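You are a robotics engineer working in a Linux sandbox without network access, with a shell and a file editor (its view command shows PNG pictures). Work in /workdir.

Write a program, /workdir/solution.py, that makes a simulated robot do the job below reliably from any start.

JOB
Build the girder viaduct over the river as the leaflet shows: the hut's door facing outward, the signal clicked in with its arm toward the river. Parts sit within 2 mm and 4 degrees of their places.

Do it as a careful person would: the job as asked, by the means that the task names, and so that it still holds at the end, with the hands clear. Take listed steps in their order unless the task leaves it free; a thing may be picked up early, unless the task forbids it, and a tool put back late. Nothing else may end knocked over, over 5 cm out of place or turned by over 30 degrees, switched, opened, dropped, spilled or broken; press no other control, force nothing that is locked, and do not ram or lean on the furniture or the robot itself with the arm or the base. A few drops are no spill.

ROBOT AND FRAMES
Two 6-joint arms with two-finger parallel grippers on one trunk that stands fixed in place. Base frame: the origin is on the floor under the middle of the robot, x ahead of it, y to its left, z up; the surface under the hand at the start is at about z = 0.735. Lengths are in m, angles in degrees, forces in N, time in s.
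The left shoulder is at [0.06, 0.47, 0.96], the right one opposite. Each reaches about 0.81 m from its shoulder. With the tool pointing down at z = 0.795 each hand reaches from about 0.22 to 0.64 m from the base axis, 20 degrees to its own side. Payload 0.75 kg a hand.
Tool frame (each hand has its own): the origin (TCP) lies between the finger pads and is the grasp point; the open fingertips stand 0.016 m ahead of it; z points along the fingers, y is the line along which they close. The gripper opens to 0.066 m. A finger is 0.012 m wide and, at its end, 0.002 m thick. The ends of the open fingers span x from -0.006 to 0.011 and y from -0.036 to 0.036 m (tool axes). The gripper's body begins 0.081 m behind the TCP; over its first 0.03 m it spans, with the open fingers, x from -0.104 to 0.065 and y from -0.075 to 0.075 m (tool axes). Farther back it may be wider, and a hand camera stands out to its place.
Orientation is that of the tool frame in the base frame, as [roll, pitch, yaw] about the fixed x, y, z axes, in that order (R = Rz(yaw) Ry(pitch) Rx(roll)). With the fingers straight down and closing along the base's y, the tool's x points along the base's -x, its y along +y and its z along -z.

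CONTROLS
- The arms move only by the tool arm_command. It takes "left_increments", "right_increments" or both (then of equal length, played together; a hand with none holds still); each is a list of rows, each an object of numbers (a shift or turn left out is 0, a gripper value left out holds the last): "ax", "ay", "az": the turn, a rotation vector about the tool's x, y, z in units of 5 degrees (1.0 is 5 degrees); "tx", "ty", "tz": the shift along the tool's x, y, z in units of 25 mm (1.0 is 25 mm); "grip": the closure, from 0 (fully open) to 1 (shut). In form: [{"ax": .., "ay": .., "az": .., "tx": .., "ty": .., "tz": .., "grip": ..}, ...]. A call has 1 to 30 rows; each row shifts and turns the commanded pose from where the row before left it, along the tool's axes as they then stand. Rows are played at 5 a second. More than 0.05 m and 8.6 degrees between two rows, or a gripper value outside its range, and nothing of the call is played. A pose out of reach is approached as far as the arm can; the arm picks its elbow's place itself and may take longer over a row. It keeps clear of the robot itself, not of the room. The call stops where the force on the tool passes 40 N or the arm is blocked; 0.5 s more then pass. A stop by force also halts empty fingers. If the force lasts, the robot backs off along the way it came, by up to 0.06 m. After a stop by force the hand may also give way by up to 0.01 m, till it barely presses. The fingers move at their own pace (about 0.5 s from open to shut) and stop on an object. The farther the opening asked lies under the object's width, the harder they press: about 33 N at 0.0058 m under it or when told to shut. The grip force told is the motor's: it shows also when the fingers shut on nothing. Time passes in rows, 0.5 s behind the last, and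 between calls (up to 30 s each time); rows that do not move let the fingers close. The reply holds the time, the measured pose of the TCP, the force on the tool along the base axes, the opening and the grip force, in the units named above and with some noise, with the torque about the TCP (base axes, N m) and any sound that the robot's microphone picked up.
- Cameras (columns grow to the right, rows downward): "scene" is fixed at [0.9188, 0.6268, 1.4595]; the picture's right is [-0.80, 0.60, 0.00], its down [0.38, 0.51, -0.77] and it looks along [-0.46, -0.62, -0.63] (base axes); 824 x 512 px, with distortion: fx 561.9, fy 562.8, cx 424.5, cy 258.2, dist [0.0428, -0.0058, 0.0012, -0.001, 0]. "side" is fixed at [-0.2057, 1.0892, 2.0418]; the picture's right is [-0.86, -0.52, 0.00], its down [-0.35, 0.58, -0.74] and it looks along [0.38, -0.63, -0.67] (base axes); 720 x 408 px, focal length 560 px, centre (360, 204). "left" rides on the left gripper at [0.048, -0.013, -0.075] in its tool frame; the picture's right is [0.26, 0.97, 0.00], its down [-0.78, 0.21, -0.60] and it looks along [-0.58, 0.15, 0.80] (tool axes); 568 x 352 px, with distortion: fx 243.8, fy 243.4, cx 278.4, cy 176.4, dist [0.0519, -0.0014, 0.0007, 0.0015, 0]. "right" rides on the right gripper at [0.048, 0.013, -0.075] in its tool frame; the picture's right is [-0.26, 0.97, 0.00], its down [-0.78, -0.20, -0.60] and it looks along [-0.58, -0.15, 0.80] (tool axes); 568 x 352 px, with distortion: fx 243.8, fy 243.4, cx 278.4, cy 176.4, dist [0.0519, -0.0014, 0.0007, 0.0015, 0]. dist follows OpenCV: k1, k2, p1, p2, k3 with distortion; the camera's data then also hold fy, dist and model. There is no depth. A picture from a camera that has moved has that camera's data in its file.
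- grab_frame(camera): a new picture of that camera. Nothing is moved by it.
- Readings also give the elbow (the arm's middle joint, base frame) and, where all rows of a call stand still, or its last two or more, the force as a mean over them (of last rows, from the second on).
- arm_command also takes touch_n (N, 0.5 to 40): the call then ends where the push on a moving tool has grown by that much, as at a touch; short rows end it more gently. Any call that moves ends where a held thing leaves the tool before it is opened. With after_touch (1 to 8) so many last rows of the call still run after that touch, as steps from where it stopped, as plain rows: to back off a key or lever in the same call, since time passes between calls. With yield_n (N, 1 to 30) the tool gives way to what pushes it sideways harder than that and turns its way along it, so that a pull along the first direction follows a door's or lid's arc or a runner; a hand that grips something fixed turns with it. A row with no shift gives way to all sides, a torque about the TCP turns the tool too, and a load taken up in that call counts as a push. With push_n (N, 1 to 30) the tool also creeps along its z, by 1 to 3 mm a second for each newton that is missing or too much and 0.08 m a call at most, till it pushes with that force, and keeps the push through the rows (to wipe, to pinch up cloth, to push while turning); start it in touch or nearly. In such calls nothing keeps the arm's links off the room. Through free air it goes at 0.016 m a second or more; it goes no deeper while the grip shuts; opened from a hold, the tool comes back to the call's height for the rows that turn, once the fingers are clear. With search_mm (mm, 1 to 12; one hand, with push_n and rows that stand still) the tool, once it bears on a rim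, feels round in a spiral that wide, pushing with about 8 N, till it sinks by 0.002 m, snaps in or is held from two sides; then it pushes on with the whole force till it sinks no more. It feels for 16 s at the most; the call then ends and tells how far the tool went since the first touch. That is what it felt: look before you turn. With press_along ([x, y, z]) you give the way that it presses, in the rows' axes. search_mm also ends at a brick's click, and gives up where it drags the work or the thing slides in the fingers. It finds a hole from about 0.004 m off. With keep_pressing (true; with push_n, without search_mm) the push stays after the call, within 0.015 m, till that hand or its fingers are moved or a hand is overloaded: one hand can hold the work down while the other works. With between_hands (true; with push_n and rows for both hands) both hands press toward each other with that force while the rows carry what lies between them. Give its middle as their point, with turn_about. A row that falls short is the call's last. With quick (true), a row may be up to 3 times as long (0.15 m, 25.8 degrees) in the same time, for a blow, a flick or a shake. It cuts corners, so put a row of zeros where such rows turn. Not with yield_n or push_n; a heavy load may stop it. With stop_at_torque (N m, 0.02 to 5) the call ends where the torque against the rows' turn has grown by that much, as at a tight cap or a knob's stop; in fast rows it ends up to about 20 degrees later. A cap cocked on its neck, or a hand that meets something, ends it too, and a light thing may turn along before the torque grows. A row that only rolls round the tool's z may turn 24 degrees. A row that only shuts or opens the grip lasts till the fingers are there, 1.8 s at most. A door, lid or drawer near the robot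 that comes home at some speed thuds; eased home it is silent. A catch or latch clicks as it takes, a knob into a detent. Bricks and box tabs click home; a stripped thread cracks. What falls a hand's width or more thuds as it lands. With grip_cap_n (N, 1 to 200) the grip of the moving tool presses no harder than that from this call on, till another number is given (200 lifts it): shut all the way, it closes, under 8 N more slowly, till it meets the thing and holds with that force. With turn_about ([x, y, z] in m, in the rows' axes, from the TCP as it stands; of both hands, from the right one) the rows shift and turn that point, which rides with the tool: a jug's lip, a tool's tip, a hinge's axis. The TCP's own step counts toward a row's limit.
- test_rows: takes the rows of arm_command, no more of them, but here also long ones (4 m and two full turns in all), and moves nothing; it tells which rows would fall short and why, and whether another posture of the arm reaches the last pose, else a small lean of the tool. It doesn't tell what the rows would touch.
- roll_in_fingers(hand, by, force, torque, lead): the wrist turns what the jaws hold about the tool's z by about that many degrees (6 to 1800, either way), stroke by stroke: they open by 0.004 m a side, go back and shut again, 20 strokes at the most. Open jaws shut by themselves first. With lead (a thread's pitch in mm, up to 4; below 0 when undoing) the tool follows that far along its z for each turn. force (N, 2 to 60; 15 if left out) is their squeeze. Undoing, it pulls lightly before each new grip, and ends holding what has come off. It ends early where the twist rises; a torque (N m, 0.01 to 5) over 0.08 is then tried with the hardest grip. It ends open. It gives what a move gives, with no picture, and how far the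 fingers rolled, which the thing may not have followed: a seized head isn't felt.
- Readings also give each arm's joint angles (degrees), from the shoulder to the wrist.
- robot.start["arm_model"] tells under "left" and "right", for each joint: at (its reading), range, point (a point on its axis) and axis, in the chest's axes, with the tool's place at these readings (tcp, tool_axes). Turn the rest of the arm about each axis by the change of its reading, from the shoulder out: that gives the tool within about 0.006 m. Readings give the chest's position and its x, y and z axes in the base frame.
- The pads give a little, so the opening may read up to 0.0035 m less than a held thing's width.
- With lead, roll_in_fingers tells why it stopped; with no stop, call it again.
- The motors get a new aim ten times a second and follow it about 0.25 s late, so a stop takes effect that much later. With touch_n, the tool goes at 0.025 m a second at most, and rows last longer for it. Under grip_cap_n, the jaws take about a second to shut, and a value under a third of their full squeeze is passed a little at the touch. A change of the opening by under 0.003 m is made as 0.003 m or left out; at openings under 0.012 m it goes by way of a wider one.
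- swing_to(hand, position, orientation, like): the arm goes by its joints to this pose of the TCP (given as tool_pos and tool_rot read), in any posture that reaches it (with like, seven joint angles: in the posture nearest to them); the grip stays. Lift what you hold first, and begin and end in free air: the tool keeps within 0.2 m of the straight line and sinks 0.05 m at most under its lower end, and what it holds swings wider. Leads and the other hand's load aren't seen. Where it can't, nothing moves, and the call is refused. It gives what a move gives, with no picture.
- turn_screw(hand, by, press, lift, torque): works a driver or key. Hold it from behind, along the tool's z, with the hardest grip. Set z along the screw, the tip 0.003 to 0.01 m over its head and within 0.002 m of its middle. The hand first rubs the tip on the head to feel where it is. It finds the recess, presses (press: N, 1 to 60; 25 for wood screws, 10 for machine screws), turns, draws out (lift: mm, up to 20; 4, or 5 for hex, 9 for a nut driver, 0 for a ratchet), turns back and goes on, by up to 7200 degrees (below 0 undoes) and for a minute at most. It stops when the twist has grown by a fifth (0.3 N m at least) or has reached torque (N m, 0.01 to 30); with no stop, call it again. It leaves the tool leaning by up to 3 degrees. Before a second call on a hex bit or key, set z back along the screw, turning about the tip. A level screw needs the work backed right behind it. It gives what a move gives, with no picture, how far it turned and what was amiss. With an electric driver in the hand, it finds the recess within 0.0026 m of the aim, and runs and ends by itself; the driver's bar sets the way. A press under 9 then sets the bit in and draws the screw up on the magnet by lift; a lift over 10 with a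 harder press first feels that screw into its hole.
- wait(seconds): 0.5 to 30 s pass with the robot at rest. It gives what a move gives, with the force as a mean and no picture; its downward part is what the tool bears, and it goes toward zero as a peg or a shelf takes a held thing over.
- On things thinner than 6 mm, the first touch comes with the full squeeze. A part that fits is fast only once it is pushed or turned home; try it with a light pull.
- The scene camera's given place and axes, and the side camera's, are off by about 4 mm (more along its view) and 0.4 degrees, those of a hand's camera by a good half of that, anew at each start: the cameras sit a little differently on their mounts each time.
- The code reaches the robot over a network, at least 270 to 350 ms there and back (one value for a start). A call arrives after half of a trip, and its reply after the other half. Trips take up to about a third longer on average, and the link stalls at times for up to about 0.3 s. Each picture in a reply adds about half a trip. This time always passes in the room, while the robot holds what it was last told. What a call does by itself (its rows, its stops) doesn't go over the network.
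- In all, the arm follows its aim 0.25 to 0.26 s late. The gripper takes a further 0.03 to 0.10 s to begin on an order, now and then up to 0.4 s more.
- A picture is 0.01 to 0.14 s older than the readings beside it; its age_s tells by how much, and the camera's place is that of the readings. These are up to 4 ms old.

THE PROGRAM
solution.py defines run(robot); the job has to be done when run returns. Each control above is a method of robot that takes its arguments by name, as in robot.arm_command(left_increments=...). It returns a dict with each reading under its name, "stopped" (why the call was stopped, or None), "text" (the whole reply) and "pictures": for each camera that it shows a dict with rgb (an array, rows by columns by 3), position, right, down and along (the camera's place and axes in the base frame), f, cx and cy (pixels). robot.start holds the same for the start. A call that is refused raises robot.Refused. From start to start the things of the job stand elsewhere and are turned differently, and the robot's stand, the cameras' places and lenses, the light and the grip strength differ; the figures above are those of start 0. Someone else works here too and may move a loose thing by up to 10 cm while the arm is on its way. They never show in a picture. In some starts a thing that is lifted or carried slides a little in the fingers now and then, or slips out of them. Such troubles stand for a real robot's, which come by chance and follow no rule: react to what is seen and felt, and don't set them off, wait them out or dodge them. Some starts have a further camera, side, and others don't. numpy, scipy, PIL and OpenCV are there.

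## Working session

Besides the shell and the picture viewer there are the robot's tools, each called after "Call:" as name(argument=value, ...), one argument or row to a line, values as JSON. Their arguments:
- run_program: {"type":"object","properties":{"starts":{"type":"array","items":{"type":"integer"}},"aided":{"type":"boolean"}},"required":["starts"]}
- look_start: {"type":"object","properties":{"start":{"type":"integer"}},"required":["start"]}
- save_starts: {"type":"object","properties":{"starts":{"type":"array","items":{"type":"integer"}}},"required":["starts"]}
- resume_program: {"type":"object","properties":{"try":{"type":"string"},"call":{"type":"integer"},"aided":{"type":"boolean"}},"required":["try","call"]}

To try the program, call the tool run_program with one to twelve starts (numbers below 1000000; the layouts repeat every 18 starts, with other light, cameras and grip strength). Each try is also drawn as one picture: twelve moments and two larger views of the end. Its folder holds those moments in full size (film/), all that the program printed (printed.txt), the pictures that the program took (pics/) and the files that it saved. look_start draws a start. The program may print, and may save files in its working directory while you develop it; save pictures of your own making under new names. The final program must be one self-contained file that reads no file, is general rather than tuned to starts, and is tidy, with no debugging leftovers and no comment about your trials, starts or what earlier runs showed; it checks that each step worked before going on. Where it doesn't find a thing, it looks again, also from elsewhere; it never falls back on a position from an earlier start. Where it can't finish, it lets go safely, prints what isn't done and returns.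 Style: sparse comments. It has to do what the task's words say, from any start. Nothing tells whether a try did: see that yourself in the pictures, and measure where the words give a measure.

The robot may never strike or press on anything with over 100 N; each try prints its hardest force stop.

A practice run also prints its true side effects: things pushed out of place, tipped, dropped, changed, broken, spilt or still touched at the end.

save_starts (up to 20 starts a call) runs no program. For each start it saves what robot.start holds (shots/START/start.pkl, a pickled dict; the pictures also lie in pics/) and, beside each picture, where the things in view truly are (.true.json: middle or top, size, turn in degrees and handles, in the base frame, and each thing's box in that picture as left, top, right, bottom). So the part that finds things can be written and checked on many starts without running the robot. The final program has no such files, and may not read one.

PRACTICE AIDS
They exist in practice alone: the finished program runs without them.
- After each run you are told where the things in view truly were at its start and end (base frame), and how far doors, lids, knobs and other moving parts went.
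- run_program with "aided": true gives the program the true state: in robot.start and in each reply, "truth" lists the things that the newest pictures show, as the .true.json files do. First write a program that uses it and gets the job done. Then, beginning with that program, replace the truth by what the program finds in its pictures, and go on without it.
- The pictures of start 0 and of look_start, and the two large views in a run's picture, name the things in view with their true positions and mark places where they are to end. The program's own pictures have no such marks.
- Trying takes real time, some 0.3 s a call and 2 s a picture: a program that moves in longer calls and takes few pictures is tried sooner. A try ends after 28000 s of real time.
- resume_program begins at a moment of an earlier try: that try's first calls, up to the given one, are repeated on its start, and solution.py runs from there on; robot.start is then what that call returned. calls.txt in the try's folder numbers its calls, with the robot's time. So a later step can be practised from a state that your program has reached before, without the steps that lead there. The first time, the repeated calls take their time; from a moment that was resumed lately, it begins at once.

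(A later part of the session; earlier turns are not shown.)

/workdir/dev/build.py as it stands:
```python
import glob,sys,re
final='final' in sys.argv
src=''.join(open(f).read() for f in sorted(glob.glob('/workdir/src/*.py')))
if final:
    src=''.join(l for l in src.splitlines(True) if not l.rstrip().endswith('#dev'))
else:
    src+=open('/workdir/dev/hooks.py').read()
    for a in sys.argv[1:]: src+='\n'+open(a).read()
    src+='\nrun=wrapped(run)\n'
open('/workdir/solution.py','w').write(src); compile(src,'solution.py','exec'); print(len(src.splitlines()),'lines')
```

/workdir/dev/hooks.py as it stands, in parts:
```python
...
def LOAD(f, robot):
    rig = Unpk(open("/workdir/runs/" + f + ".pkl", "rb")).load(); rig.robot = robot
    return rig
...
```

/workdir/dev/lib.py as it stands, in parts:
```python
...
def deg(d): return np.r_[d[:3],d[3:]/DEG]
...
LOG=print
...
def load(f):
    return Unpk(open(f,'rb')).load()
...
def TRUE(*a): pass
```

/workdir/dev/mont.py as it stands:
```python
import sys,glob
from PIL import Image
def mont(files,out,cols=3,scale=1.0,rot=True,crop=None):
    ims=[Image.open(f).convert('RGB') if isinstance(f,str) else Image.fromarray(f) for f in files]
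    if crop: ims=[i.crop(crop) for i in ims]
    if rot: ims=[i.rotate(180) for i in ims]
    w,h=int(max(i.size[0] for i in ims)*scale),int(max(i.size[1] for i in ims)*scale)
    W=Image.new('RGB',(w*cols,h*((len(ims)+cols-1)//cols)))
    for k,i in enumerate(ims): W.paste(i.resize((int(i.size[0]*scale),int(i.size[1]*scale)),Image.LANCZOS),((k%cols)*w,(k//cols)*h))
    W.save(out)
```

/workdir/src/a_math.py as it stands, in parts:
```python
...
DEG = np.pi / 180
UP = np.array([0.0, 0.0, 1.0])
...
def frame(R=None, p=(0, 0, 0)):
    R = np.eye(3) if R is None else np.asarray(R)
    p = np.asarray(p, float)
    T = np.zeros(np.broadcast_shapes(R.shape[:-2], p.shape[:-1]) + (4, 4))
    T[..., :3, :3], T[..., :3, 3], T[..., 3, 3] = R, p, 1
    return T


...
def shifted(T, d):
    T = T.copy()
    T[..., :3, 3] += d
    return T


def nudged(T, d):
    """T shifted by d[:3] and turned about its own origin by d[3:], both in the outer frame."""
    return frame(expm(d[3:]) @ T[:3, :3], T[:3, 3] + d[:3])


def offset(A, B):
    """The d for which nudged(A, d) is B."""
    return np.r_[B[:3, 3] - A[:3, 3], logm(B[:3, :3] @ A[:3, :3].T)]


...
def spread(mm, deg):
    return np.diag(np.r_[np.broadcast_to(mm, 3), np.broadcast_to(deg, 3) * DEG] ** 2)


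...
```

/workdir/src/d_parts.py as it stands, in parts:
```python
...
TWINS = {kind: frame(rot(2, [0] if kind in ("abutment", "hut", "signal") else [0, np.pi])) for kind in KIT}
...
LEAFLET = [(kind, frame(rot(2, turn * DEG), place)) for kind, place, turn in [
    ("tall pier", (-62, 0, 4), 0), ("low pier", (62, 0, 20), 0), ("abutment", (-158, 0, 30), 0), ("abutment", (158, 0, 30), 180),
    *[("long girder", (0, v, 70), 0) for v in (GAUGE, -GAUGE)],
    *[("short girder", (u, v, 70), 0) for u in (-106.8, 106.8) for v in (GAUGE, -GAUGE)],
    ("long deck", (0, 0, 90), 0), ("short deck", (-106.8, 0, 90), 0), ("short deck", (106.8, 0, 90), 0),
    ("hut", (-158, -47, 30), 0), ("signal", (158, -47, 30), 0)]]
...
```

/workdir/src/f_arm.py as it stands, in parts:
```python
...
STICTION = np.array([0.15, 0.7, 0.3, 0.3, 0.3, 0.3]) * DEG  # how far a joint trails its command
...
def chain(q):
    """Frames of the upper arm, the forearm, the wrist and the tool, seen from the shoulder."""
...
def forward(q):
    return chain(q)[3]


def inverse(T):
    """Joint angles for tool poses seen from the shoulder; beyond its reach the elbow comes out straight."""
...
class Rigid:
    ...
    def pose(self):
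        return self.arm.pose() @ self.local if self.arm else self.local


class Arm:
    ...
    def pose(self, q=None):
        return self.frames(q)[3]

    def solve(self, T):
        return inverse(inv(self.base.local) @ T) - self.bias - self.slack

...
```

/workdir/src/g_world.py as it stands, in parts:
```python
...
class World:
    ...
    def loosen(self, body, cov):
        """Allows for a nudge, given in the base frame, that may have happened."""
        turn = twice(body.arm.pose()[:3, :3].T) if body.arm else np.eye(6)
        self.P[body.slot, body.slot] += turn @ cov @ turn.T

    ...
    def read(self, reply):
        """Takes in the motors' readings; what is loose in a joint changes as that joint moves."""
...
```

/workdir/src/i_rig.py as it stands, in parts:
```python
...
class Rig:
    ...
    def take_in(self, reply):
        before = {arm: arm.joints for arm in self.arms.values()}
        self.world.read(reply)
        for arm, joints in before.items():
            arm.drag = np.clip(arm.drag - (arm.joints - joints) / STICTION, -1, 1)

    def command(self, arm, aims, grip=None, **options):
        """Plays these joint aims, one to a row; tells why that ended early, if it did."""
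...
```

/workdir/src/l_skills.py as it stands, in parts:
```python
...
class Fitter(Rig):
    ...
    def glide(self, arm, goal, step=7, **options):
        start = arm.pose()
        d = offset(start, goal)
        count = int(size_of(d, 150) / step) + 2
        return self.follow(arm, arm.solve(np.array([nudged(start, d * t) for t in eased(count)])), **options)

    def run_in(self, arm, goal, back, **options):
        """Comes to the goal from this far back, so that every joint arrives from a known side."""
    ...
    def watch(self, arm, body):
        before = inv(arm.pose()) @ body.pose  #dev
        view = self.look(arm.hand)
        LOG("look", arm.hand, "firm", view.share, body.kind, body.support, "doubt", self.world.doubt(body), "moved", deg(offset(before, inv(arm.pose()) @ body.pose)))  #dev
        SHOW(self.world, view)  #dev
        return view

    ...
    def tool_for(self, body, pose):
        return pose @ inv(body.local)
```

```bash
cd /workdir; cat > /tmp/t5.py <<'E'
exec(open('/workdir/dev/lib.py').read())
for d in sys.argv[1:]:
    R=pickle.load(open(d+'/recs.pkl','rb'))
    for r in R[-14:]:
        print(r[1],'q',(r[3]/DEG).round(1),'miss',((r[2]-r[3])/DEG).round(2),'drag',r[5].round(1))
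E
python /tmp/t5.py runs/011_start3 runs/011_start8; tail -8 runs/011_start3/calls.txt | cut -c1-200
cat > exp/e2.py <<'E'
def run(robot):
    rig = LOAD("011_start3/hover", robot); w = rig.world
    body = next(b for b in w.parts if b.arm); arm = body.arm
    place = LEAFLET[0][1]
    if (w.river.pose @ place)[:3, 0] @ body.pose[:3, 0] < 0: place = place @ TWINS[body.kind][1]
    at = lambda h, d=(0, 0, 0): rig.tool_for(body, shifted(w.river.pose @ place, h * UP + d))
    off = lambda: deg(offset(w.river.pose @ place, body.pose))
    for d in ((1, 0, 0), (0, 1.5, 0), (-1.5, -1, 0), (2, -2, 0), (0, 0, 0), (0, 0, 0)):
        rig.run_in(arm, at(9, d), 5 * UP)
        LOG("hover", off(), arm.force)
        down = (forward(arm.aim)[:3, :3].T @ -UP).tolist()
        rig.command(arm, np.array([arm.aim] * 2), push_n=8, search_mm=4, press_along=down)
        LOG("searched", off(), arm.force, [l for l in rig.reply["text"].split("\n") if not l.startswith(("left_", "right_", "chest"))])
        w.loosen(body, spread(.5, 2)); rig.watch(arm, body); TRUE(w, body)
        LOG("seen", off(), arm.force)
        arm.drag = np.zeros(6)
        rig.glide(arm, shifted(arm.pose(), 16 * UP), 3)
        w.loosen(body, spread(.5, 2)); rig.watch(arm, body)
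E
python dev/build.py exp/e2.py
```

```text
left q [-32.1  17.4 117.   -6.4  55.1 152.5] miss [-0.06 -0.29  0.32 -0.01 -0.33 -0.01] drag [-1.  1.  1. -1. -1.  1.]
left q [-32.1  15.2 116.5  -6.4  57.8 152.3] miss [ 0.09  0.14 -0.26 -0.22 -0.13  0.12] drag [-1. -1. -1.  1.  1. -1.]
left q [-42.   46.   59.8   9.7  67.4 -43.6] miss [ 0.06 -0.46  0.34  0.05 -0.46 -0.08] drag [ 1.  1. -1. -1.  1.  1.]
left q [-41.9  46.7  60.7   9.8  64.7 -44.1] miss [-0.08 -0.25  0.55  0.07  0.09  0.18] drag [ 1.  1.  1.  1. -1. -1.]
left q [-42.   46.6  61.3  10.   64.8 -43.9] miss [ 0.03 -0.16 -0.07 -0.09 -0.03 -0.06] drag [ 1.  1.  1.  1. -1. -1.]
left q [-41.9  46.1  61.7  10.1  64.4 -44.3] miss [-0.04  0.28 -0.4  -0.19  0.45  0.3 ] drag [ 1.  1.  1.  1. -1. -1.]
left q [-42.1  46.5  61.2   9.9  65.  -44. ] miss [ 0.15 -0.02  0.26  0.03 -0.46 -0.04] drag [ 1.  1.  1.  1. -1. -1.]
left q [-41.8  46.5  61.6   9.9  64.2 -43.9] miss [-0.13 -0.03 -0.08  0.1   0.25 -0.09] drag [ 1.  1.  1.  1. -1. -1.]
left q [-41.9  46.5  61.4   9.9  64.6 -43.9] miss [-0.04 -0.02  0.09  0.04 -0.14 -0.1 ] drag [ 1.  1.  1.  1. -1. -1.]
left q [-42.1  46.5  62.   10.1  64.2 -44. ] miss [ 0.16  0.03 -0.51 -0.09  0.33  0.04] drag [ 1.  1.  1.  1. -1. -1.]
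left q [-41.7  46.4  61.2   9.7  64.7 -43.8] miss [-0.25  0.16  0.3   0.23 -0.24 -0.25] drag [ 1.  1.  1.  1. -1. -1.]
left q [-41.6  46.8  61.3  10.   64.3 -44.1] miss [-0.17 -0.03  0.24 -0.14 -0.33  0.15] drag [ 1.  1.  1.  1. -1. -1.]
left q [-41.5  46.9  61.3  10.1  64.  -44.2] miss [-0.02  0.26  0.24 -0.13 -0.22  0.07] drag [ 1.  1.  1.  1. -1. -1.]
left q [-41.5  46.9  61.2  10.2  64.  -44.3] miss [ 0.01  0.54  0.52  0.   -0.97 -0.14] drag [ 1.  1.  1.  1. -1. -1.]
left q [-23.4  47.6  64.    3.2  92.3   1.9] miss [-0.05 -0.03  0.05 -0.11  0.   -0.  ] drag [ 1. -1.  1.  1. -1. -1.]
left q [-23.4  46.4  64.1   3.2  94.2   2. ] miss [-0.01 -0.22 -0.49 -0.02 -0.04 -0.08] drag [ 0.9 -1.  -1.   1.   1.  -0.3]
left q [-55.2  49.3  54.7  20.8  66.3 121.6] miss [-0.01  0.68 -0.76 -0.33  0.1   0.06] drag [ 1.  1. -1. -1.  1.  1.]
left q [-55.5  51.1  54.2  21.9  64.5 120.3] miss [ 0.06 -0.24  0.78 -0.46 -0.09  0.1 ] drag [ 1.  1.  1.  1. -1. -1.]
left q [-55.3  51.2  54.9  21.   64.7 120.5] miss [-0.16 -0.36  0.12  0.38 -0.21 -0.1 ] drag [ 1.  1.  1.  1. -1. -1.]
left q [-55.6  50.9  54.8  21.7  64.4 120.2] miss [ 0.13 -0.1   0.24 -0.32  0.02  0.21] drag [ 1.  1.  1.  1. -1. -1.]
left q [-55.5  50.9  55.5  22.1  63.9 119.7] miss [-0.06  0.01 -0.18 -0.22  0.13  0.29] drag [ 1.  1.  1.  1. -1. -1.]
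left q [-55.6  50.9  55.3  21.8  64.1 120. ] miss [ 0.02  0.01  0.09  0.09 -0.09 -0.06] drag [ 1.  1.  1.  1. -1. -1.]
left q [-55.5  50.9  55.1  21.6  64.3 120.2] miss [-0.03  0.01  0.25  0.22 -0.26 -0.22] drag [ 1.  1.  1.  1. -1. -1.]
left q [-55.6  50.9  55.5  22.2  64.1 119.8] miss [ 0.07 -0.01 -0.13 -0.3  -0.01  0.16] drag [ 1.  1.  1.  1. -1. -1.]
left q [-55.5  50.8  55.3  21.8  63.9 120. ] miss [-0.07  0.13  0.01  0.02  0.15 -0.02] drag [ 1.  1.  1.  1. -1. -1.]
left q [-55.5  51.1  55.5  22.   63.5 119.7] miss [ 0.06 -0.08  0.35 -0.08 -0.45 -0.01] drag [ 0.9  1.   1.   1.  -1.  -1. ]
left q [-55.5  51.4  55.6  22.   63.2 119.7] miss [ 0.05 -0.05  0.13  0.12 -0.11 -0.11] drag [ 0.9  1.   1.   1.  -1.  -1. ]
left q [-55.5  51.6  55.5  22.   63.2 119.4] miss [-0.01  0.1   0.32  0.05 -0.47  0.03] drag [ 0.9  1.   1.   1.  -1.  -1. ]
66 250.4 s arm_command
67 252.7 s arm_command
68 255.1 s arm_command
69 255.5 s grab_frame
70 257.5 s arm_command
71 258.9 s arm_command
72 260.3 s arm_command
73 260.7 s grab_frame
1900 lines
```

Call:
resume_program(
  try="011_start3",
  call=69,
  aided=true,
)

```text
start 3: the program ran to its end; ended at 374 s after 30 calls; force stops 0; side effects: via tall is still touched; picture: runs/012_start3/film.png
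truly, at the start (base frame, m): tall pier middle [0.329, 0.278, 0.78], turned 91.0 degrees; low pier middle [0.57, 0.278, 0.772], turned -45.0 degrees; abutment middle [0.629, -0.258, 0.78], turned -151.0 degrees; abutment middle [0.533, -0.299, 0.78], turned -111.0 degrees; long girder middle [0.345, 0.05, 0.757], turned -90.0 degrees; short girder middle [0.308, 0.187, 0.757], turned -116.0 degrees; short girder middle [0.345, -0.09, 0.757], turned -90.0 degrees; long girder middle [0.596, 0.174, 0.757], turned 90.0 degrees; short girder middle [0.363, 0.315, 0.757], turned -176.0 degrees; short girder middle [0.393, -0.09, 0.757], turned -90.0 degrees; long track deck middle [0.438, 0.466, 0.746], turned 161.0 degrees; short track deck middle [0.39, -0.211, 0.75], turned -153.0 degrees; short track deck middle [0.361, -0.321, 0.75], turned 14.0 degrees; brick hut middle [0.304, 0.109, 0.765], turned 0.0 degrees; semaphore signal middle [0.44, 0.298, 0.798], turned -90.0 degrees; river scene middle [0.505, 0.05, 0.766], turned -90.0 degrees
truly, at the end (base frame, m): tall pier middle [0.505, 0.113, 0.797], turned -91.0 degrees; low pier middle [0.57, 0.278, 0.772], turned -45.0 degrees; abutment middle [0.629, -0.258, 0.78], turned -151.0 degrees; abutment middle [0.533, -0.299, 0.78], turned -111.0 degrees; long girder middle [0.345, 0.05, 0.757], turned -90.0 degrees; short girder middle [0.308, 0.187, 0.757], turned -116.0 degrees; short girder middle [0.345, -0.09, 0.757], turned -90.0 degrees; long girder middle [0.596, 0.174, 0.757], turned 90.0 degrees; short girder middle [0.363, 0.315, 0.757], turned -176.0 degrees; short girder middle [0.393, -0.09, 0.757], turned -90.0 degrees; long track deck middle [0.438, 0.466, 0.746], turned 161.0 degrees;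 short track deck middle [0.39, -0.211, 0.75], turned -153.0 degrees; short track deck middle [0.361, -0.321, 0.75], turned 13.0 degrees; brick hut middle [0.304, 0.109, 0.765], turned 0.0 degrees; semaphore signal middle [0.44, 0.297, 0.798], turned -90.0 degrees; river scene middle [0.505, 0.05, 0.766], turned -90.0 degrees
```

```bash
cd /workdir; cat runs/012_start3/log.txt | cut -c1-330
```

```text
   1   258    2 hover [-0.19 -0.03  5.87  0.23 -0.1   0.15] [-7.5  6.   0. ]
   2   276   27 searched [ 1.15 -1.18 -1.56 -0.06 -1.1   0.53] [ 6.  -3.   8.5] ['clock: 275.9', "left joints allow a turn about the tool's z of: [220.0, -130.0]", 'the left tool went since the first touch: [-0.0004, -0.0005, -0.0012]']
   3   276   29 look left firm 0.79 tall pier 0.69 doubt 0.24 moved [-0.27  1.37 -1.31 -1.14 -0.04  0.18]
   3   276   29    true [0.505, 0.111, 0.784] -89.0 1 est [505.39 115.37 783.63] -89.24 1.56
   3   276   29 seen [ 1.16  0.4  -0.34  1.15 -1.06  0.68] [ 6.  -3.   8.5]
   5   279   35 look left firm 0.76 tall pier 0.67 doubt 0.28 moved [-3.56 -1.3   0.15  1.09 -3.35 -0.2 ]
   6   283   39 hover [-3.26 -0.48  9.45  0.25  0.21  0.02] [-4.3  3.6  1.2]
   7   286   43 STOP left clock: 286.1
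left_tool_pos: [0.5065, 0.1108, 0.8249]
left_tool_rot: [178.0, 8.7, 178.4]
left_contact_force: [1.0, -0.9, 0.8]
left_mean force: [0.76, -0.91, 6.95]
left_torque: [-0.08, 0.09, 0.06]
left_width: 0.0273
left_grip_force: 31.7
left_joint angles: [41.3, 49.5, 0.0, 57.4, -7.6, 67.9, 42.3]
left_elbow: [0.261, 0.2942, 1.1101]
right_tool_pos: [0.36, -0.4697, 1.1554]
right_tool_rot: [178.6, 25.4, 179.5]
right_contact_force: [0.2, -0.2, -0.2]
right_mean force: [0.19, -0.09, 0.1]
right_torque: [-0.01, 0.01, 0.01]
right_width: 0.0146
right_grip_force: 0.1
right_joint angles: [-1.0, -25.4, 0.0, 100.1, 1.6, 80.0, -0.8]
right_elbow: [-0.0152, -0.469, 1.257]
left joints allow a turn about the tool's z of: [210.0, -130.0]
the left tool went since the first touch: [0.0021, 0.0004, -0.006]
chest position: [-0.0002, 0.0, 0.9599]
chest axes: [[1.0, 0.0, 0.0001], [0.0, 1.0, 0.0], [-0.0001, 0.0, 1.0]]
stopped in row 2 (left hand): it sank and bears again, or is held from two sides; the commanded pose is now the measured one
   7   286   43 searched [ 0.43 -0.07  0.    0.24 -0.29  0.25] [ 1.  -0.9  0.8] ['clock: 286.1', "left joints allow a turn about the tool's z of: [210.0, -130.0]", 'the left tool went since the first touch: [0.0021, 0.0004, -0.006]', 'stopped in row 2 (left hand): it sank and bears again, or is held from two sides; the commanded
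   8   286   44 look left firm 0.78 tall pier 0.71 doubt 0.25 moved [-0.41  0.2   0.02 -0.2  -0.14  0.08]
   8   286   44    true [0.505, 0.112, 0.784] -90.0 0 est [505.36 115.49 783.92] -89.7 0.59
   8   286   44 seen [ 0.77  0.09 -0.06  0.46 -0.37  0.23] [ 1.  -0.9  0.8]
  10   289   49 look left firm 0.79 tall pier 0.7 doubt 0.24 moved [-0.82 -0.52 -0.07  0.4  -0.79 -0.04]
  11   293   52 hover [ 1.8  -1.83 13.58 -0.56 -0.83  0.13] [-0.7  0.7  0.3]
  12   302   64 STOP left clock: 301.5
left_tool_pos: [0.5065, 0.1112, 0.8245]
left_tool_rot: [178.4, 8.8, 178.2]
left_contact_force: [-5.2, 4.2, -1.2]
left_mean force: [1.44, -1.36, 8.87]
left_torque: [-0.29, -0.15, -0.02]
left_width: 0.0273
left_grip_force: 32.2
left_joint angles: [41.2, 49.1, 0.0, 58.2, -7.4, 67.0, 42.0]
left_elbow: [0.2599, 0.2951, 1.1109]
right_tool_pos: [0.36, -0.4697, 1.1555]
right_tool_rot: [178.6, 25.4, 179.5]
right_contact_force: [0.3, 0.1, -0.7]
right_mean force: [0.09, -0.11, 0.18]
right_torque: [-0.01, 0.0, -0.01]
right_width: 0.0146
right_grip_force: 0.2
right_joint angles: [-1.0, -25.4, 0.0, 100.1, 1.6, 80.0, -0.8]
right_elbow: [-0.015, -0.469, 1.2562]
left joints allow a turn about the tool's z of: [210.0, -130.0]
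the left tool went since the first touch: [-0.0022, 0.0017, -0.0063]
chest position: [-0.0001, 0.0, 0.9599]
chest axes: [[1.0, 0.0, 0.0], [0.0, 1.0, 0.0], [0.0, 0.0, 1.0]]
stopped in row 2 (left hand): it sank and bears again, or is held from two sides; the commanded pose is now the measured one
  12   302   64 searched [ 2.02 -0.57 -0.17 -0.37 -1.34 -0.1 ] [-5.2  4.2 -1.2] ['clock: 301.5', "left joints allow a turn about the tool's z of: [210.0, -130.0]", 'the left tool went since the first touch: [-0.0022, 0.0017, -0.0063]', 'stopped in row 2 (left hand): it sank and bears again, or is held from two sides; the command
  13   302   65 look left firm 0.77 tall pier 0.71 doubt 0.26 moved [ 0.48  1.1  -0.34 -0.91  0.59 -0.04]
  13   302   65    true [0.505, 0.112, 0.784] -90.0 0 est [505.67 115.98 783.89] -89.76 0.98
  13   302   65 seen [ 1.41  0.65 -0.09  0.58 -0.79  0.16] [-5.2  4.2 -1.2]
  15   305   70 look left firm 0.79 tall pier 0.71 doubt 0.24 moved [-0.81 -0.76  0.1   0.64 -0.81 -0.12]
  16   308   72 hover [ 5.01 -2.8  14.65 -0.31 -0.75  0.19] [-2.8  1.9  1.6]
  17   326  100 searched [ 8.66 -5.85  5.53 -0.82 -1.94 -0.03] [ 4.7 -4.6  7.9] ['clock: 326.4', "left joints allow a turn about the tool's z of: [210.0, -130.0]", 'the left tool went since the first touch: [-0.0002, -0.0013, -0.0004]']
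  18   326  102 look left firm 0.79 tall pier 0.7 doubt 0.23 moved [ 0.36  0.94 -0.38 -0.82  0.51  0.06]
  18   326  102    true [0.511, 0.107, 0.79] -90.0 0 est [511.77 110.56 789.62] -89.85 1.46
  18   326  102 seen [ 7.99 -5.16  5.65 -0.03 -1.46  0.06] [ 4.7 -4.6  7.9]
  20   330  106 look left firm 0.79 tall pier 0.69 doubt 0.23 moved [ 0.4  -0.24 -0.31  0.16  0.14 -0.12]
  21   333  109 hover [ 2.25 -0.66  8.79 -0.25 -0.46  0.18] [-0.7  0.3  1.9]
  22   351  134 searched [ 3.15 -0.58  0.26 -0.35 -0.96  0.3 ] [ 5.8 -4.6  9.1] ['clock: 350.6', "left joints allow a turn about the tool's z of: [210.0, -130.0]", 'the left tool went since the first touch: [-0.0009, 0.0002, -0.0056]']
  23   351  136 look left firm 0.79 tall pier 0.58 doubt 0.26 moved [ 1.69  0.1  -0.57 -0.03  0.51  0.29]
  23   351  136    true [0.51, 0.112, 0.788] -90.0 8 est [505.46 115.29 784.41] -89.83 0.47
  23   351  136 seen [ 1.02 -0.61  0.43 -0.26 -0.38  0.08] [ 5.8 -4.6  9.1]
  25   354  142 look left firm 0.8 tall pier 0.58 doubt 0.28 moved [ 0.38 -0.33 -0.66  0.23  0.06 -0.27]
  26   357  145 hover [ 3.76  2.91 12.21 -0.17 -0.38  0.39] [ 0.8 -0.7  2.4]
  27   371  161 STOP left clock: 370.6
left_tool_pos: [0.5052, 0.1115, 0.8232]
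left_tool_rot: [179.1, 9.3, 177.5]
left_contact_force: [-8.9, 7.4, -1.6]
left_mean force: [1.85, -1.35, 9.46]
left_torque: [-0.25, -0.1, 0.04]
left_width: 0.027
left_grip_force: 31.8
left_joint angles: [41.1, 48.2, 0.0, 60.2, -7.2, 64.9, 41.3]
left_elbow: [0.2589, 0.2971, 1.1152]
right_tool_pos: [0.36, -0.4697, 1.1556]
right_tool_rot: [178.6, 25.4, 179.4]
right_contact_force: [-0.3, 0.4, -0.1]
right_mean force: [0.08, -0.09, -0.06]
right_torque: [0.01, 0.0, 0.0]
right_width: 0.0146
right_grip_force: 0.0
right_joint angles: [-1.0, -25.4, 0.0, 100.1, 1.6, 80.0, -0.7]
right_elbow: [-0.015, -0.469, 1.2562]
left joints allow a turn about the tool's z of: [210.0, -130.0]
the left tool went since the first touch: [-0.0068, -0.0025, -0.0056]
chest position: [-0.0001, 0.0, 0.9599]
chest axes: [[1.0, 0.0, 0.0], [0.0, 1.0, 0.0], [0.0, 0.0, 1.0]]
stopped in row 2 (left hand): it sank and bears again, or is held from two sides; the commanded pose is now the measured one
  27   371  161 searched [-1.46 -0.36  0.19 -0.37 -0.79 -0.59] [-8.9  7.4 -1.6] ['clock: 370.6', "left joints allow a turn about the tool's z of: [210.0, -130.0]", 'the left tool went since the first touch: [-0.0068, -0.0025, -0.0056]', 'stopped in row 2 (left hand): it sank and bears again, or is held from two sides; the comman
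  28   371  163 look left firm 0.79 tall pier 0.56 doubt 0.26 moved [ 0.37 -0.47 -1.4   0.38  0.47  0.09]
  28   371  163    true [0.508, 0.112, 0.789] -91.0 8 est [502.7  115.33 785.36] -90.53 0.78
  28   371  163 seen [-1.77 -0.85  1.38 -0.7  -0.33 -0.62] [-8.9  7.4 -1.6]
  30   374  167 look left firm 0.8 tall pier 0.55 doubt 0.26 moved [-0.33  0.23  0.1  -0.17 -0.23 -0.04]
  30   374  167 end, MB 171
```

```bash
cd /workdir; cat > dev/tq.py <<'E'
exec(open('/workdir/dev/lib.py').read())
def jac(q):
    upper,fore,wrist,tool=chain(q)
    axes=np.array([UP,upper[:3,1],fore[:3,1],fore[:3,0],wrist[:3,1],tool[:3,2]]); piv=np.array([T[:3,3] for T in (upper,upper,fore,wrist,wrist,wrist)])
    return np.r_[np.cross(axes,tool[:3,3]-piv).T/1000,axes.T]
SH={'left':np.array([60,470,960.]),'right':np.array([60,-470,960.])}
def qof(r,h,sh=None):
    R=Rotation.from_euler('xyz',r[h+'_tool_rot'],degrees=True).as_matrix(); return inverse(frame(R,1000*np.array(r[h+'_tool_pos'])-(SH[h] if sh is None else sh)))
def tau(r,h,q): return -jac(q).T@np.r_[r[h+'_contact_force'],r[h+'_torque']]
if __name__=='__main__':
    st,tape=pickle.load(open(sys.argv[1]+'/tape.pkl','rb')); h=sys.argv[2]
    for i,(n,k,r) in enumerate(tape):
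        if h+'_tool_rot' in r and i>=int(sys.argv[3]):
            q=qof(r,h); print(i+1,n[:4],len(k.get(h+'_increments',[])),(q/DEG).round(2),tau(r,h,q).round(2))
E
python dev/tq.py runs/011_start3 left 44; python dev/tq.py runs/011_start8 left 50; python - <<'E'
import pickle
st,tape=pickle.load(open('/workdir/runs/011_start3/tape.pkl','rb'))
print(tape[-2][2]['text']); print([k for k in tape[-2][2]]); print([k for k in tape[-1][2]])
print(st['arm_model']['left'])
E
```

```text
45 arm_ 30 [-21.85   2.45 110.34  -4.35  66.16 108.21] [ 0.01  1.26  1.08 -0.03 -0.1  -0.03]
46 arm_ 17 [-31.37  13.52 114.66  -5.56  60.36 151.96] [-0.29  1.32  1.28 -0.15 -0.01 -0.03]
48 arm_ 4 [-32.35  15.33 116.21  -5.68  57.16 151.92] [-0.27  1.24  1.31 -0.18  0.06 -0.06]
50 arm_ 4 [-32.21  16.57 117.42  -6.55  55.22 152.68] [ 0.09  1.19  0.8  -0.01 -0.27 -0.03]
51 arm_ 7 [-32.15  17.37 116.99  -6.45  55.03 152.51] [ 0.23  1.19  1.15  0.03 -0.02 -0.06]
53 arm_ 1 [-32.12  17.41 117.01  -6.62  55.   152.64] [-0.1   1.61  0.71 -0.11 -0.36 -0.01]
55 arm_ 6 [-32.09  15.22 116.56  -6.36  57.77 152.28] [-0.2  -1.89 -0.69 -0.06  0.68  0.02]
57 arm_ 30 [-39.49  24.4   91.37   5.42  62.55  12.26] [ 0.02 -0.89 -3.12  0.26 -1.66  0.  ]
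58 arm_ 24 [-42.04  45.96  59.86   9.72  67.35 -43.58] [-0.65 -1.82 -4.19 -0.03 -2.81 -0.01]
60 arm_ 8 [-41.89  46.66  60.75   9.85  64.69 -44.15] [0.15 1.98 1.22 0.   0.09 0.01]
61 arm_ 7 [-42.01  46.57  61.36  10.01  64.82 -43.91] [-0.32  1.56  0.66 -0.08 -0.19  0.03]
62 arm_ 7 [-41.93  46.13  61.7   10.11  64.34 -44.27] [0.34 1.56 1.11 0.1  0.16 0.06]
64 arm_ 7 [-42.13  46.53  61.25   9.93  64.93 -43.97] [ 0.06  1.89  1.4  -0.    0.29  0.05]
65 arm_ 7 [-41.85  46.54  61.59   9.86  64.22 -43.93] [-0.08  1.14  0.84 -0.04  0.09  0.02]
66 arm_ 8 [-41.94  46.53  61.42   9.93  64.61 -43.92] [ 0.08  1.27  0.63  0.07 -0.13  0.02]
67 arm_ 7 [-42.14  46.48  62.01  10.05  64.14 -44.06] [1.03 2.77 2.64 0.32 0.96 0.02]
68 arm_ 8 [-41.73  46.35  61.21   9.73  64.71 -43.77] [0.15 1.46 1.07 0.07 0.17 0.05]
70 arm_ 3 [-41.57  46.81  61.33   9.96  64.3  -44.09] [-0.14  0.51 -0.35  0.07 -0.65  0.04]
71 arm_ 3 [-41.55  46.85  61.31  10.13  64.   -44.26] [0.08 2.68 1.77 0.01 0.17 0.02]
72 arm_ 3 [-41.56  46.92  61.21  10.2   63.96 -44.29] [ 0.63  3.17 -1.51  0.23 -2.97  0.  ]
51 arm_ 30 [-46.88  34.58  73.7   16.63  71.98  86.12] [ 0.56 -1.38  1.56  0.16  1.96  0.02]
52 arm_ 22 [-55.21  49.21  54.76  20.77  66.32 121.61] [-1.07 -2.04 -3.96  0.23 -2.73  0.04]
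54 arm_ 8 [-55.49  51.03  54.3   21.88  64.51 120.29] [-0.    2.19  1.37 -0.22  0.15  0.05]
55 arm_ 7 [-55.27  51.14  54.97  21.04  64.64 120.49] [-0.47 -1.13 -3.06  0.37 -2.26  0.07]
56 arm_ 7 [-55.56  50.88  54.84  21.73  64.4  120.17] [ 0.04  1.03  1.09 -0.06  0.43  0.06]
58 arm_ 7 [-55.48  50.85  55.6   22.09  63.9  119.65] [-0.23  0.06 -1.09  0.14 -0.96  0.04]
59 arm_ 7 [-55.55  50.84  55.33  21.77  64.12 120.02] [ 0.3   1.77  1.37 -0.05  0.36  0.04]
60 arm_ 7 [-55.51  50.85  55.18  21.64  64.29 120.17] [-0.16  1.5   1.08 -0.16  0.19  0.01]
61 arm_ 7 [-55.61  50.87  55.55  22.17  64.04 119.79] [-0.08  1.35  0.93 -0.13  0.12  0.03]
62 arm_ 7 [-55.46  50.72  55.41  21.85  63.89 119.98] [0.67 1.39 1.15 0.08 0.33 0.06]
64 arm_ 3 [-55.49  51.01  55.61  22.    63.53 119.72] [-0.28  1.18 -0.38  0.02 -1.    0.01]
65 arm_ 3 [-55.54  51.37  55.67  21.97  63.18 119.64] [ 0.09  1.02 -0.17  0.04 -0.74 -0.02]
66 arm_ 3 [-55.53  51.58  55.54  22.02  63.17 119.42] [ 0.05  1.05 -0.7   0.15 -1.28  0.03]
clock: 260.3
left_tool_pos: [0.5103, 0.1133, 0.8326]
left_tool_rot: [178.3, 12.2, 178.7]
left_contact_force: [-11.6, 7.6, 9.5]
left_torque: [0.35, 0.4, 0.09]
left_width: 0.0273
left_grip_force: 31.3
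left_joint angles: [41.5, 47.0, 0.0, 61.1, -10.1, 64.0, 44.2]
left_elbow: [0.2551, 0.2981, 1.121]
right_tool_pos: [0.36, -0.4698, 1.1553]
right_tool_rot: [178.6, 25.4, 179.5]
right_contact_force: [0.5, -1.3, 0.1]
right_torque: [-0.01, 0.03, 0.02]
right_width: 0.0146
right_grip_force: 0.1
right_joint angles: [-1.0, -25.4, 0.0, 100.1, 1.6, 80.0, -0.8]
right_elbow: [-0.015, -0.469, 1.257]
left joints allow a turn about the tool's z of: [220.0, -130.0]
chest position: [-0.0003, 0.0, 0.9599]
chest axes: [[1.0, 0.0, 0.0002], [0.0, 1.0, 0.0], [-0.0002, 0.0, 1.0]]
['stopped', 'text', 'clock', 'left_tool_pos', 'left_tool_rot', 'left_contact_force', 'left_torque', 'left_width', 'left_grip_force', 'left_joint angles', 'left_elbow', 'right_tool_pos', 'right_tool_rot', 'right_contact_force', 'right_torque', 'right_width', 'right_grip_force', 'right_joint angles', 'right_elbow', "left joints allow a turn about the tool's z of", 'chest position', 'chest axes', 'truth', 'pictures']
['stopped', 'text', 'taken', 'truth', 'pictures']
{'at': [55.43, 32.67, 0.0, 61.03, -0.01, 87.37, 55.14], 'range': [[-175.0, 175.0], [-104.0, 70.0], [0.0, 0.0], [2.0, 178.0], [-175.0, 175.0], [-105.0, 126.0], [-175.0, 175.0]], 'point': [[0.06, 0.47, -0.048], [0.06, 0.47, 0.0], [0.06, 0.47, 0.0], [0.1803, 0.2954, 0.2204], [0.2936, 0.131, 0.2075], [0.3502, 0.0488, 0.201], [0.3491, 0.0505, 0.0963]], 'axis': [[0.0, 0.0, -1.0], [0.8235, 0.5674, 0.0], [0.0, 0.0, 0.0], [0.8235, 0.5674, 0.0], [-0.5662, 0.8217, 0.0646], [0.8235, 0.5674, 0.0001], [0.0105, -0.0155, 0.9998]], 'slides': [False, False, False, False, False, False, False], 'tcp': [0.3482, 0.0519, 0.0013], 'tool_axes': [[-0.9999, 0.0043, 0.0098], [0.0044, 0.9999, 0.0154], [-0.0097, 0.0155, -0.9998]]}
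```

```bash
cd /workdir; cat > exp/e3.py <<'E'
def run(robot):
    rig = LOAD("011_start3/hover", robot); w = rig.world
    body = next(b for b in w.parts if b.arm); arm = body.arm
    rig.glide(arm, shifted(arm.pose(), 30 * UP))
    rng = np.random.default_rng(1)
    G = arm.pose(); q = arm.solve(G)
    def trial(name, shape, n=7):
        out = []
        for i in range(n):
            goal = nudged(G, np.r_[rng.normal(0, .4, 3), rng.normal(0, .15, 3) * DEG])
            aim = arm.aim + arm.solve(goal) - arm.joints
            rig.command(arm, shape(aim))
            out.append(np.r_[deg(offset(arm.pose(), goal)), (arm.solve(goal) - arm.joints) / DEG])
        out = np.array(out[1:]); LOG(name, "rms", np.sqrt((out ** 2).mean(0)))
    up = lambda aim, h: inverse(shifted(forward(aim), h * UP))
    sg = np.sign(up(q, 10) - q)
    def lift(hs): return lambda aim: np.array([up(aim, h) for h in hs])
    def joint(h, m, ts): return lambda aim: aim + (up(aim, h) - aim + sg * (2 * STICTION + m * DEG)) * np.array(ts)[:, None]
    trial("lift20 sharp", lift([10, 20, 20, 10, 0]))
    trial("lift20 slow", lift([10, 20, 20, 16, 12, 8, 4, 0]))
    trial("lift30 sharp", lift([15, 30, 30, 20, 10, 0]))
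    trial("lift30 eased", lift([15, 30, 30, 22, 14, 8, 4, 1.5, 0]))
    trial("joint5 .15 sharp", joint(5, .15, [.5, 1, 1, .5, 0]))
    trial("joint5 .6 sharp", joint(5, .6, [.5, 1, 1, .5, 0]))
    trial("joint5 .6 slow", joint(5, .6, [.5, 1, 1, .8, .6, .4, .2, 0]))
    trial("joint5 .6 slow hold", joint(5, .6, [.5, 1, 1, .8, .6, .4, .2, 0, 0, 0]))
    trial("joint8 1.2 slow", joint(8, 1.2, [.5, 1, 1, .8, .6, .4, .2, 0]))
    trial("joint5 .6 eased", joint(5, .6, [.5, 1, 1, .7, .45, .25, .1, .03, 0]))
    for step in (.5, 1, 2, 4):
        rig.command(arm, joint(5, .6, [.5, 1, 1, .8, .6, .4, .2, 0])(up(arm.aim, 3 * step)))
        for i in range(6):
            a, b = arm.pose(), arm.joints; d = up(arm.aim, -step) - arm.aim
            rig.command(arm, np.array([arm.aim + d]))
            LOG("step", step, deg(offset(a, arm.pose())), (arm.joints - b) / DEG, d / DEG)
        rig.glide(arm, G)
    def swing(aim):
        T = shifted(forward(aim), arm.shoulder)
        r = robot.swing_to(hand=arm.hand, position=(T[:3, 3] / 1000).tolist(), orientation=Rotation.from_matrix(T[:3, :3]).as_euler("xyz", degrees=True).tolist())
        rig.take_in(r); arm.aim = aim
    aim = q
    for i in range(7):
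        swing(joint(5, .6, [1])(aim)[0]); swing(aim)
        LOG("swing", deg(offset(arm.pose(), G)), (q - arm.joints) / DEG, (aim - arm.joints) / DEG)
        aim = aim + q - arm.joints
E
python dev/build.py exp/e3.py
```

```text
1926 lines
```

Call:
resume_program(
  try="011_start3",
  call=69,
)

```text
start 3: the program ran to its end; ended at 474 s after 117 calls; force stops 0; side effects: via tall is still touched; via tall does not stay where it was left; picture: runs/013_start3/film.png
truly, at the start (base frame, m): tall pier middle [0.329, 0.278, 0.78], turned 91.0 degrees; low pier middle [0.57, 0.278, 0.772], turned -45.0 degrees; abutment middle [0.629, -0.258, 0.78], turned -151.0 degrees; abutment middle [0.533, -0.299, 0.78], turned -111.0 degrees; long girder middle [0.345, 0.05, 0.757], turned -90.0 degrees; short girder middle [0.308, 0.187, 0.757], turned -116.0 degrees; short girder middle [0.345, -0.09, 0.757], turned -90.0 degrees; long girder middle [0.596, 0.174, 0.757], turned 90.0 degrees; short girder middle [0.363, 0.315, 0.757], turned -176.0 degrees; short girder middle [0.393, -0.09, 0.757], turned -90.0 degrees; long track deck middle [0.438, 0.466, 0.746], turned 161.0 degrees; short track deck middle [0.39, -0.211, 0.75], turned -153.0 degrees; short track deck middle [0.361, -0.321, 0.75], turned 14.0 degrees; brick hut middle [0.304, 0.109, 0.765], turned 0.0 degrees; semaphore signal middle [0.44, 0.298, 0.798], turned -90.0 degrees; river scene middle [0.505, 0.05, 0.766], turned -90.0 degrees
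truly, at the end (base frame, m): tall pier middle [0.503, 0.115, 0.818], turned -90.0 degrees; low pier middle [0.57, 0.278, 0.772], turned -45.0 degrees; abutment middle [0.629, -0.258, 0.78], turned -150.0 degrees; abutment middle [0.533, -0.299, 0.78], turned -111.0 degrees; long girder middle [0.345, 0.05, 0.757], turned -90.0 degrees; short girder middle [0.308, 0.187, 0.757], turned -116.0 degrees; short girder middle [0.345, -0.09, 0.757], turned -90.0 degrees; long girder middle [0.596, 0.174, 0.757], turned 90.0 degrees; short girder middle [0.363, 0.315, 0.757], turned -176.0 degrees; short girder middle [0.393, -0.09, 0.757], turned -90.0 degrees; long track deck middle [0.438, 0.466, 0.746], turned 161.0 degrees; short track deck middle [0.39, -0.211, 0.75], turned -153.0 degrees; short track deck middle [0.361, -0.321, 0.75], turned 14.0 degrees; brick hut middle [0.304, 0.109, 0.765], turned 0.0 degrees; semaphore signal middle [0.44, 0.297, 0.798], turned -90.0 degrees; river scene middle [0.505, 0.05, 0.766], turned -90.0 degrees
```

```bash
cd /workdir; cat runs/013_start3/log.txt | cut -c1-230
```

```text
   8   270   12 lift20 sharp rms [0.48 0.82 3.27 0.34 0.2  0.21 0.06 0.34 0.25 0.15 0.2  0.19]
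  15   288   25 lift20 slow rms [2.12 1.2  3.82 0.19 0.44 0.2  0.09 0.14 0.57 0.19 0.26 0.2 ]
  22   302   36 lift30 sharp rms [0.9  0.92 3.2  0.14 0.18 0.17 0.06 0.21 0.58 0.1  0.49 0.18]
  29   320   51 lift30 eased rms [1.21 0.82 2.85 0.18 0.26 0.22 0.05 0.12 0.41 0.17 0.26 0.17]
  36   333   62 joint5 .15 sharp rms [0.62 1.3  2.41 0.17 0.21 0.21 0.07 0.31 0.74 0.19 0.61 0.26]
  43   346   72 joint5 .6 sharp rms [0.57 1.52 0.87 0.18 0.21 0.36 0.13 0.33 0.57 0.16 0.45 0.26]
  50   363   85 joint5 .6 slow rms [1.32 1.36 0.94 0.27 0.23 0.29 0.14 0.22 0.32 0.24 0.29 0.25]
  57   383  100 joint5 .6 slow hold rms [0.89 0.77 1.12 0.19 0.19 0.15 0.06 0.2  0.38 0.17 0.29 0.15]
  64   400  113 joint8 1.2 slow rms [0.71 0.92 0.8  0.16 0.13 0.27 0.07 0.18 0.26 0.14 0.23 0.23]
  71   418  127 joint5 .6 eased rms [0.79 1.27 2.92 0.5  0.24 0.19 0.07 0.34 0.27 0.27 0.36 0.2 ]
  73   422  130 step 0.5 [-0.1  0.1 -0.4  0.  -0.   0. ] [ 0.   -0.01  0.1   0.01 -0.09 -0.01] [ 0.    0.03  0.04  0.   -0.07 -0.01]
  74   423  131 step 0.5 [-0.31  0.39 -2.8   0.2   0.2   0.04] [ 0.    0.28  0.    0.03  0.   -0.04] [ 0.    0.03  0.04  0.   -0.07 -0.01]
  75   424  132 step 0.5 [ 0.  -0.  -0.1  0.  -0.   0. ] [ 0.    0.01  0.01  0.   -0.01 -0.  ] [ 0.    0.03  0.04  0.   -0.07 -0.01]
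  76   425  133 step 0.5 [ 0.31 -0.2  -0.2  -0.1  -0.1  -0.01] [ 0.01 -0.02  0.08 -0.   -0.21 -0.  ] [ 0.    0.03  0.04  0.   -0.07 -0.01]
  77   426  134 step 0.5 [-0.1 -0.2 -1.1  0.   0.1 -0. ] [ 0.    0.14 -0.06 -0.07 -0.    0.02] [ 0.    0.03  0.04  0.   -0.07 -0.01]
  78   427  135 step 0.5 [-0.1   0.   -0.3   0.1  -0.    0.02] [-0.03  0.06 -0.04  0.08  0.06 -0.06] [ 0.    0.03  0.04  0.   -0.07 -0.01]
  81   432  138 step 1 [-0.19  0.1  -1.3  -0.1  -0.   -0.01] [ 0.02 -0.03  0.31 -0.06 -0.35 -0.  ] [ 0.    0.06  0.09  0.01 -0.15 -0.03]
  82   432  139 step 1 [ 0.3  0.1 -0.7 -0.  -0.   0. ] [ 0.03  0.08 -0.01  0.   -0.07  0.02] [-0.    0.06  0.09  0.01 -0.15 -0.03]
  83   434  140 step 1 [-0.   -0.1  -1.21  0.1  -0.    0.02] [-0.04  0.15 -0.04  0.09 -0.03 -0.09] [ 0.    0.06  0.09  0.01 -0.15 -0.03]
  84   435  141 step 1 [ 0.11 -0.1  -0.5  -0.1   0.   -0.02] [ 0.03  0.01  0.08 -0.08 -0.16  0.04] [ 0.    0.06  0.09  0.01 -0.14 -0.03]
  85   436  142 step 1 [-0.4   0.5  -1.71  0.1  -0.    0.12] [-0.02  0.02  0.29  0.12 -0.22 -0.21] [ 0.    0.06  0.09  0.01 -0.14 -0.03]
  86   437  143 step 1 [ 0.4 -0.  -2.1  0.   0.1  0. ] [ 0.05  0.26 -0.1  -0.07 -0.1   0.05] [ 0.    0.06  0.09  0.01 -0.14 -0.03]
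  89   441  147 step 2 [-0.5   0.19 -2.3   0.1   0.1   0.02] [-0.02  0.13  0.21  0.03 -0.18 -0.08] [ 0.    0.11  0.19  0.02 -0.3  -0.05]
  90   442  147 step 2 [ 0.5  -0.1  -1.01 -0.   -0.1   0.  ] [ 0.    0.11  0.01  0.08 -0.19 -0.04] [ 0.    0.11  0.19  0.02 -0.29 -0.05]
  91   444  148 step 2 [-0.39  0.29 -2.1  -0.1   0.   -0.01] [ 0.02 -0.06  0.52 -0.06 -0.52 -0.03] [ 0.    0.11  0.19  0.02 -0.29 -0.05]
  92   444  149 step 2 [ 0.3 -0.2 -1.5  0.  -0.   0. ] [ 0.01  0.18 -0.04  0.01 -0.14 -0.02] [-0.    0.11  0.18  0.02 -0.29 -0.05]
  93   446  150 step 2 [-0.09 -0.1  -1.51 -0.   -0.1   0.01] [-0.04  0.03  0.25  0.09 -0.35 -0.11] [ 0.    0.12  0.18  0.02 -0.29 -0.05]
  94   446  151 step 2 [-0.1  0.1 -1.8  0.  -0.   0. ] [ 0.    0.08  0.21  0.02 -0.28 -0.05] [ 0.    0.12  0.17  0.02 -0.29 -0.05]
  97   451  155 step 4 [ 2.02 -1.37 -0.21 -0.4  -0.6  -0.06] [ 0.    0.02  0.07  0.14 -0.8  -0.09] [ 0.    0.21  0.39  0.04 -0.59 -0.11]
  98   452  156 step 4 [ 0.01 -0.   -3.4   0.   -0.    0.01] [ 0.    0.21  0.28  0.03 -0.48 -0.09] [ 0.    0.22  0.38  0.04 -0.59 -0.11]
  99   454  157 step 4 [ 0.41 -0.3  -3.5   0.   -0.    0.01] [ 0.    0.34  0.05  0.03 -0.39 -0.07] [ 0.    0.23  0.36  0.04 -0.58 -0.11]
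 100   454  157 step 4 [-0.38  0.3  -4.91  0.   -0.1  -0.08] [-0.02  0.12  0.75  0.13 -0.94 -0.12] [-0.    0.24  0.35  0.04 -0.57 -0.11]
 101   456  158 step 4 [ 0.21 -0.2  -3.2   0.   -0.    0.01] [-0.    0.28  0.1   0.03 -0.38 -0.08] [ 0.    0.24  0.33  0.04 -0.57 -0.1 ]
 102   457  159 step 4 [ 0.01  0.2  -4.7  -0.09 -0.    0.09] [ 0.04  0.25  0.46 -0.02 -0.76 -0.17] [ 0.    0.25  0.32  0.04 -0.56 -0.1 ]
 105   460  162 swing [ 2.73  0.42  4.78 -0.41 -0.7   0.04] [ 0.17 -0.5   0.09  0.17 -0.39  0.04] [ 0.17 -0.5   0.09  0.17 -0.39  0.04]
 107   462  164 swing [ 0.41 -0.22  0.6  -0.   -0.01  0.01] [ 0.01  0.07 -0.24 -0.01  0.16  0.04] [ 0.18 -0.43 -0.15  0.15 -0.23  0.08]
 109   465  166 swing [-0.69 -0.93 -0.09 -0.09  0.1   0.09] [-0.07  0.05 -0.07 -0.13  0.05 -0.12] [ 0.1  -0.38 -0.21  0.02 -0.18 -0.04]
 111   467  168 swing [ 0.41  0.9   0.07  0.19 -0.41  0.16] [-0.05 -0.19  0.41  0.48 -0.35 -0.37] [ 0.05 -0.57  0.2   0.5  -0.53 -0.41]
 113   469  170 swing [-0.59 -1.53  0.42 -0.09  0.3  -0.02] [-0.06  0.24 -0.55 -0.31  0.47  0.11] [-0.01 -0.33 -0.35  0.19 -0.07 -0.3 ]
 115   471  172 swing [-0.49  0.58  0.19  0.19 -0.11 -0.25] [-0.05 -0.18  0.34  0.21 -0.13  0.14] [-0.07 -0.51 -0.01  0.4  -0.2  -0.15]
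 117   473  174 swing [ 0.42 -0.21 -0.01 -0.   -0.21  0.11] [-0.04  0.    0.04  0.16 -0.17 -0.21] [-0.1  -0.51  0.03  0.57 -0.36 -0.36]
 117   473  174 end, MB 124
```

```bash
cd /workdir
cat > exp/e4.py <<'E'
def run(robot):
    rig = LOAD("011_start3/hover", robot); w = rig.world
    body = next(b for b in w.parts if b.arm); arm = body.arm
    rig.glide(arm, shifted(arm.pose(), 30 * UP))
    G = arm.pose(); q = arm.solve(G); A = arm.aim.copy()
    up = lambda aim, h: inverse(shifted(forward(aim), h * UP))
    sg = np.sign(up(q, 10) - q)
    def joint(h, m, ts): return lambda aim: aim + (up(aim, h) - aim + sg * (2 * STICTION + m * DEG)) * np.array(ts)[:, None]
    def say(tag): LOG(tag, deg(offset(G, arm.pose())), (arm.joints - q) / DEG, rig.reply["left_joint angles"])
    hop = joint(8, 1.2, [.5, 1, 1, .8, .6, .4, .2, 0])
    for i in range(8):
        rig.command(arm, hop(A)); say("same")
    for i in range(6):
        rig.command(arm, np.array([A])); say("still")
    for i in range(4):
        rig.reply = robot.wait(seconds=.5); rig.take_in(rig.reply); say("wait")
    for i in range(8):
        rig.command(arm, hop(inverse(shifted(forward(A), np.array([.3 * i, 0, 0]))))); say("x+.3")
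    for i in range(8):
        rig.command(arm, hop(A + np.array([0, 0, 0, 0, 0, .1 * i]) * DEG)); say("roll+.1")
    hop = joint(8, 1.2, [.5, 1, 1, .9, .8, .7, .6, .5, .4, .3, .2, .1, 0])
    for i in range(6):
        rig.command(arm, hop(A)); say("slower")
    hop = joint(8, 1.2, [.5, 1, 1, 0])
    for i in range(6):
        rig.command(arm, hop(A)); say("sharp")
E
python dev/build.py exp/e4.py
```

```text
1908 lines
```

Call:
resume_program(
  try="011_start3",
  call=69,
)

```text
start 3: the program ran to its end; ended at 359 s after 47 calls; force stops 0; side effects: via tall is still touched; picture: runs/014_start3/film.png
truly, at the start (base frame, m): tall pier middle [0.329, 0.278, 0.78], turned 91.0 degrees; low pier middle [0.57, 0.278, 0.772], turned -45.0 degrees; abutment middle [0.629, -0.258, 0.78], turned -151.0 degrees; abutment middle [0.533, -0.299, 0.78], turned -111.0 degrees; long girder middle [0.345, 0.05, 0.757], turned -90.0 degrees; short girder middle [0.308, 0.187, 0.757], turned -116.0 degrees; short girder middle [0.345, -0.09, 0.757], turned -90.0 degrees; long girder middle [0.596, 0.174, 0.757], turned 90.0 degrees; short girder middle [0.363, 0.315, 0.757], turned -176.0 degrees; short girder middle [0.393, -0.09, 0.757], turned -90.0 degrees; long track deck middle [0.438, 0.466, 0.746], turned 161.0 degrees; short track deck middle [0.39, -0.211, 0.75], turned -153.0 degrees; short track deck middle [0.361, -0.321, 0.75], turned 14.0 degrees; brick hut middle [0.304, 0.109, 0.765], turned 0.0 degrees; semaphore signal middle [0.44, 0.298, 0.798], turned -90.0 degrees; river scene middle [0.505, 0.05, 0.766], turned -90.0 degrees
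truly, at the end (base frame, m): tall pier middle [0.508, 0.109, 0.837], turned -89.0 degrees; low pier middle [0.57, 0.278, 0.772], turned -45.0 degrees; abutment middle [0.629, -0.258, 0.78], turned -150.0 degrees; abutment middle [0.533, -0.299, 0.78], turned -111.0 degrees; long girder middle [0.345, 0.05, 0.757], turned -90.0 degrees; short girder middle [0.308, 0.187, 0.757], turned -116.0 degrees; short girder middle [0.345, -0.09, 0.757], turned -90.0 degrees; long girder middle [0.596, 0.174, 0.757], turned 90.0 degrees; short girder middle [0.363, 0.315, 0.757], turned -176.0 degrees; short girder middle [0.393, -0.09, 0.757], turned -90.0 degrees; long track deck middle [0.438, 0.466, 0.746], turned 161.0 degrees; short track deck middle [0.39, -0.211, 0.75], turned -153.0 degrees; short track deck middle [0.361, -0.321, 0.75], turned 14.0 degrees; brick hut middle [0.304, 0.109, 0.765], turned 0.0 degrees; semaphore signal middle [0.44, 0.297, 0.798], turned -90.0 degrees; river scene middle [0.505, 0.05, 0.766], turned -90.0 degrees
```

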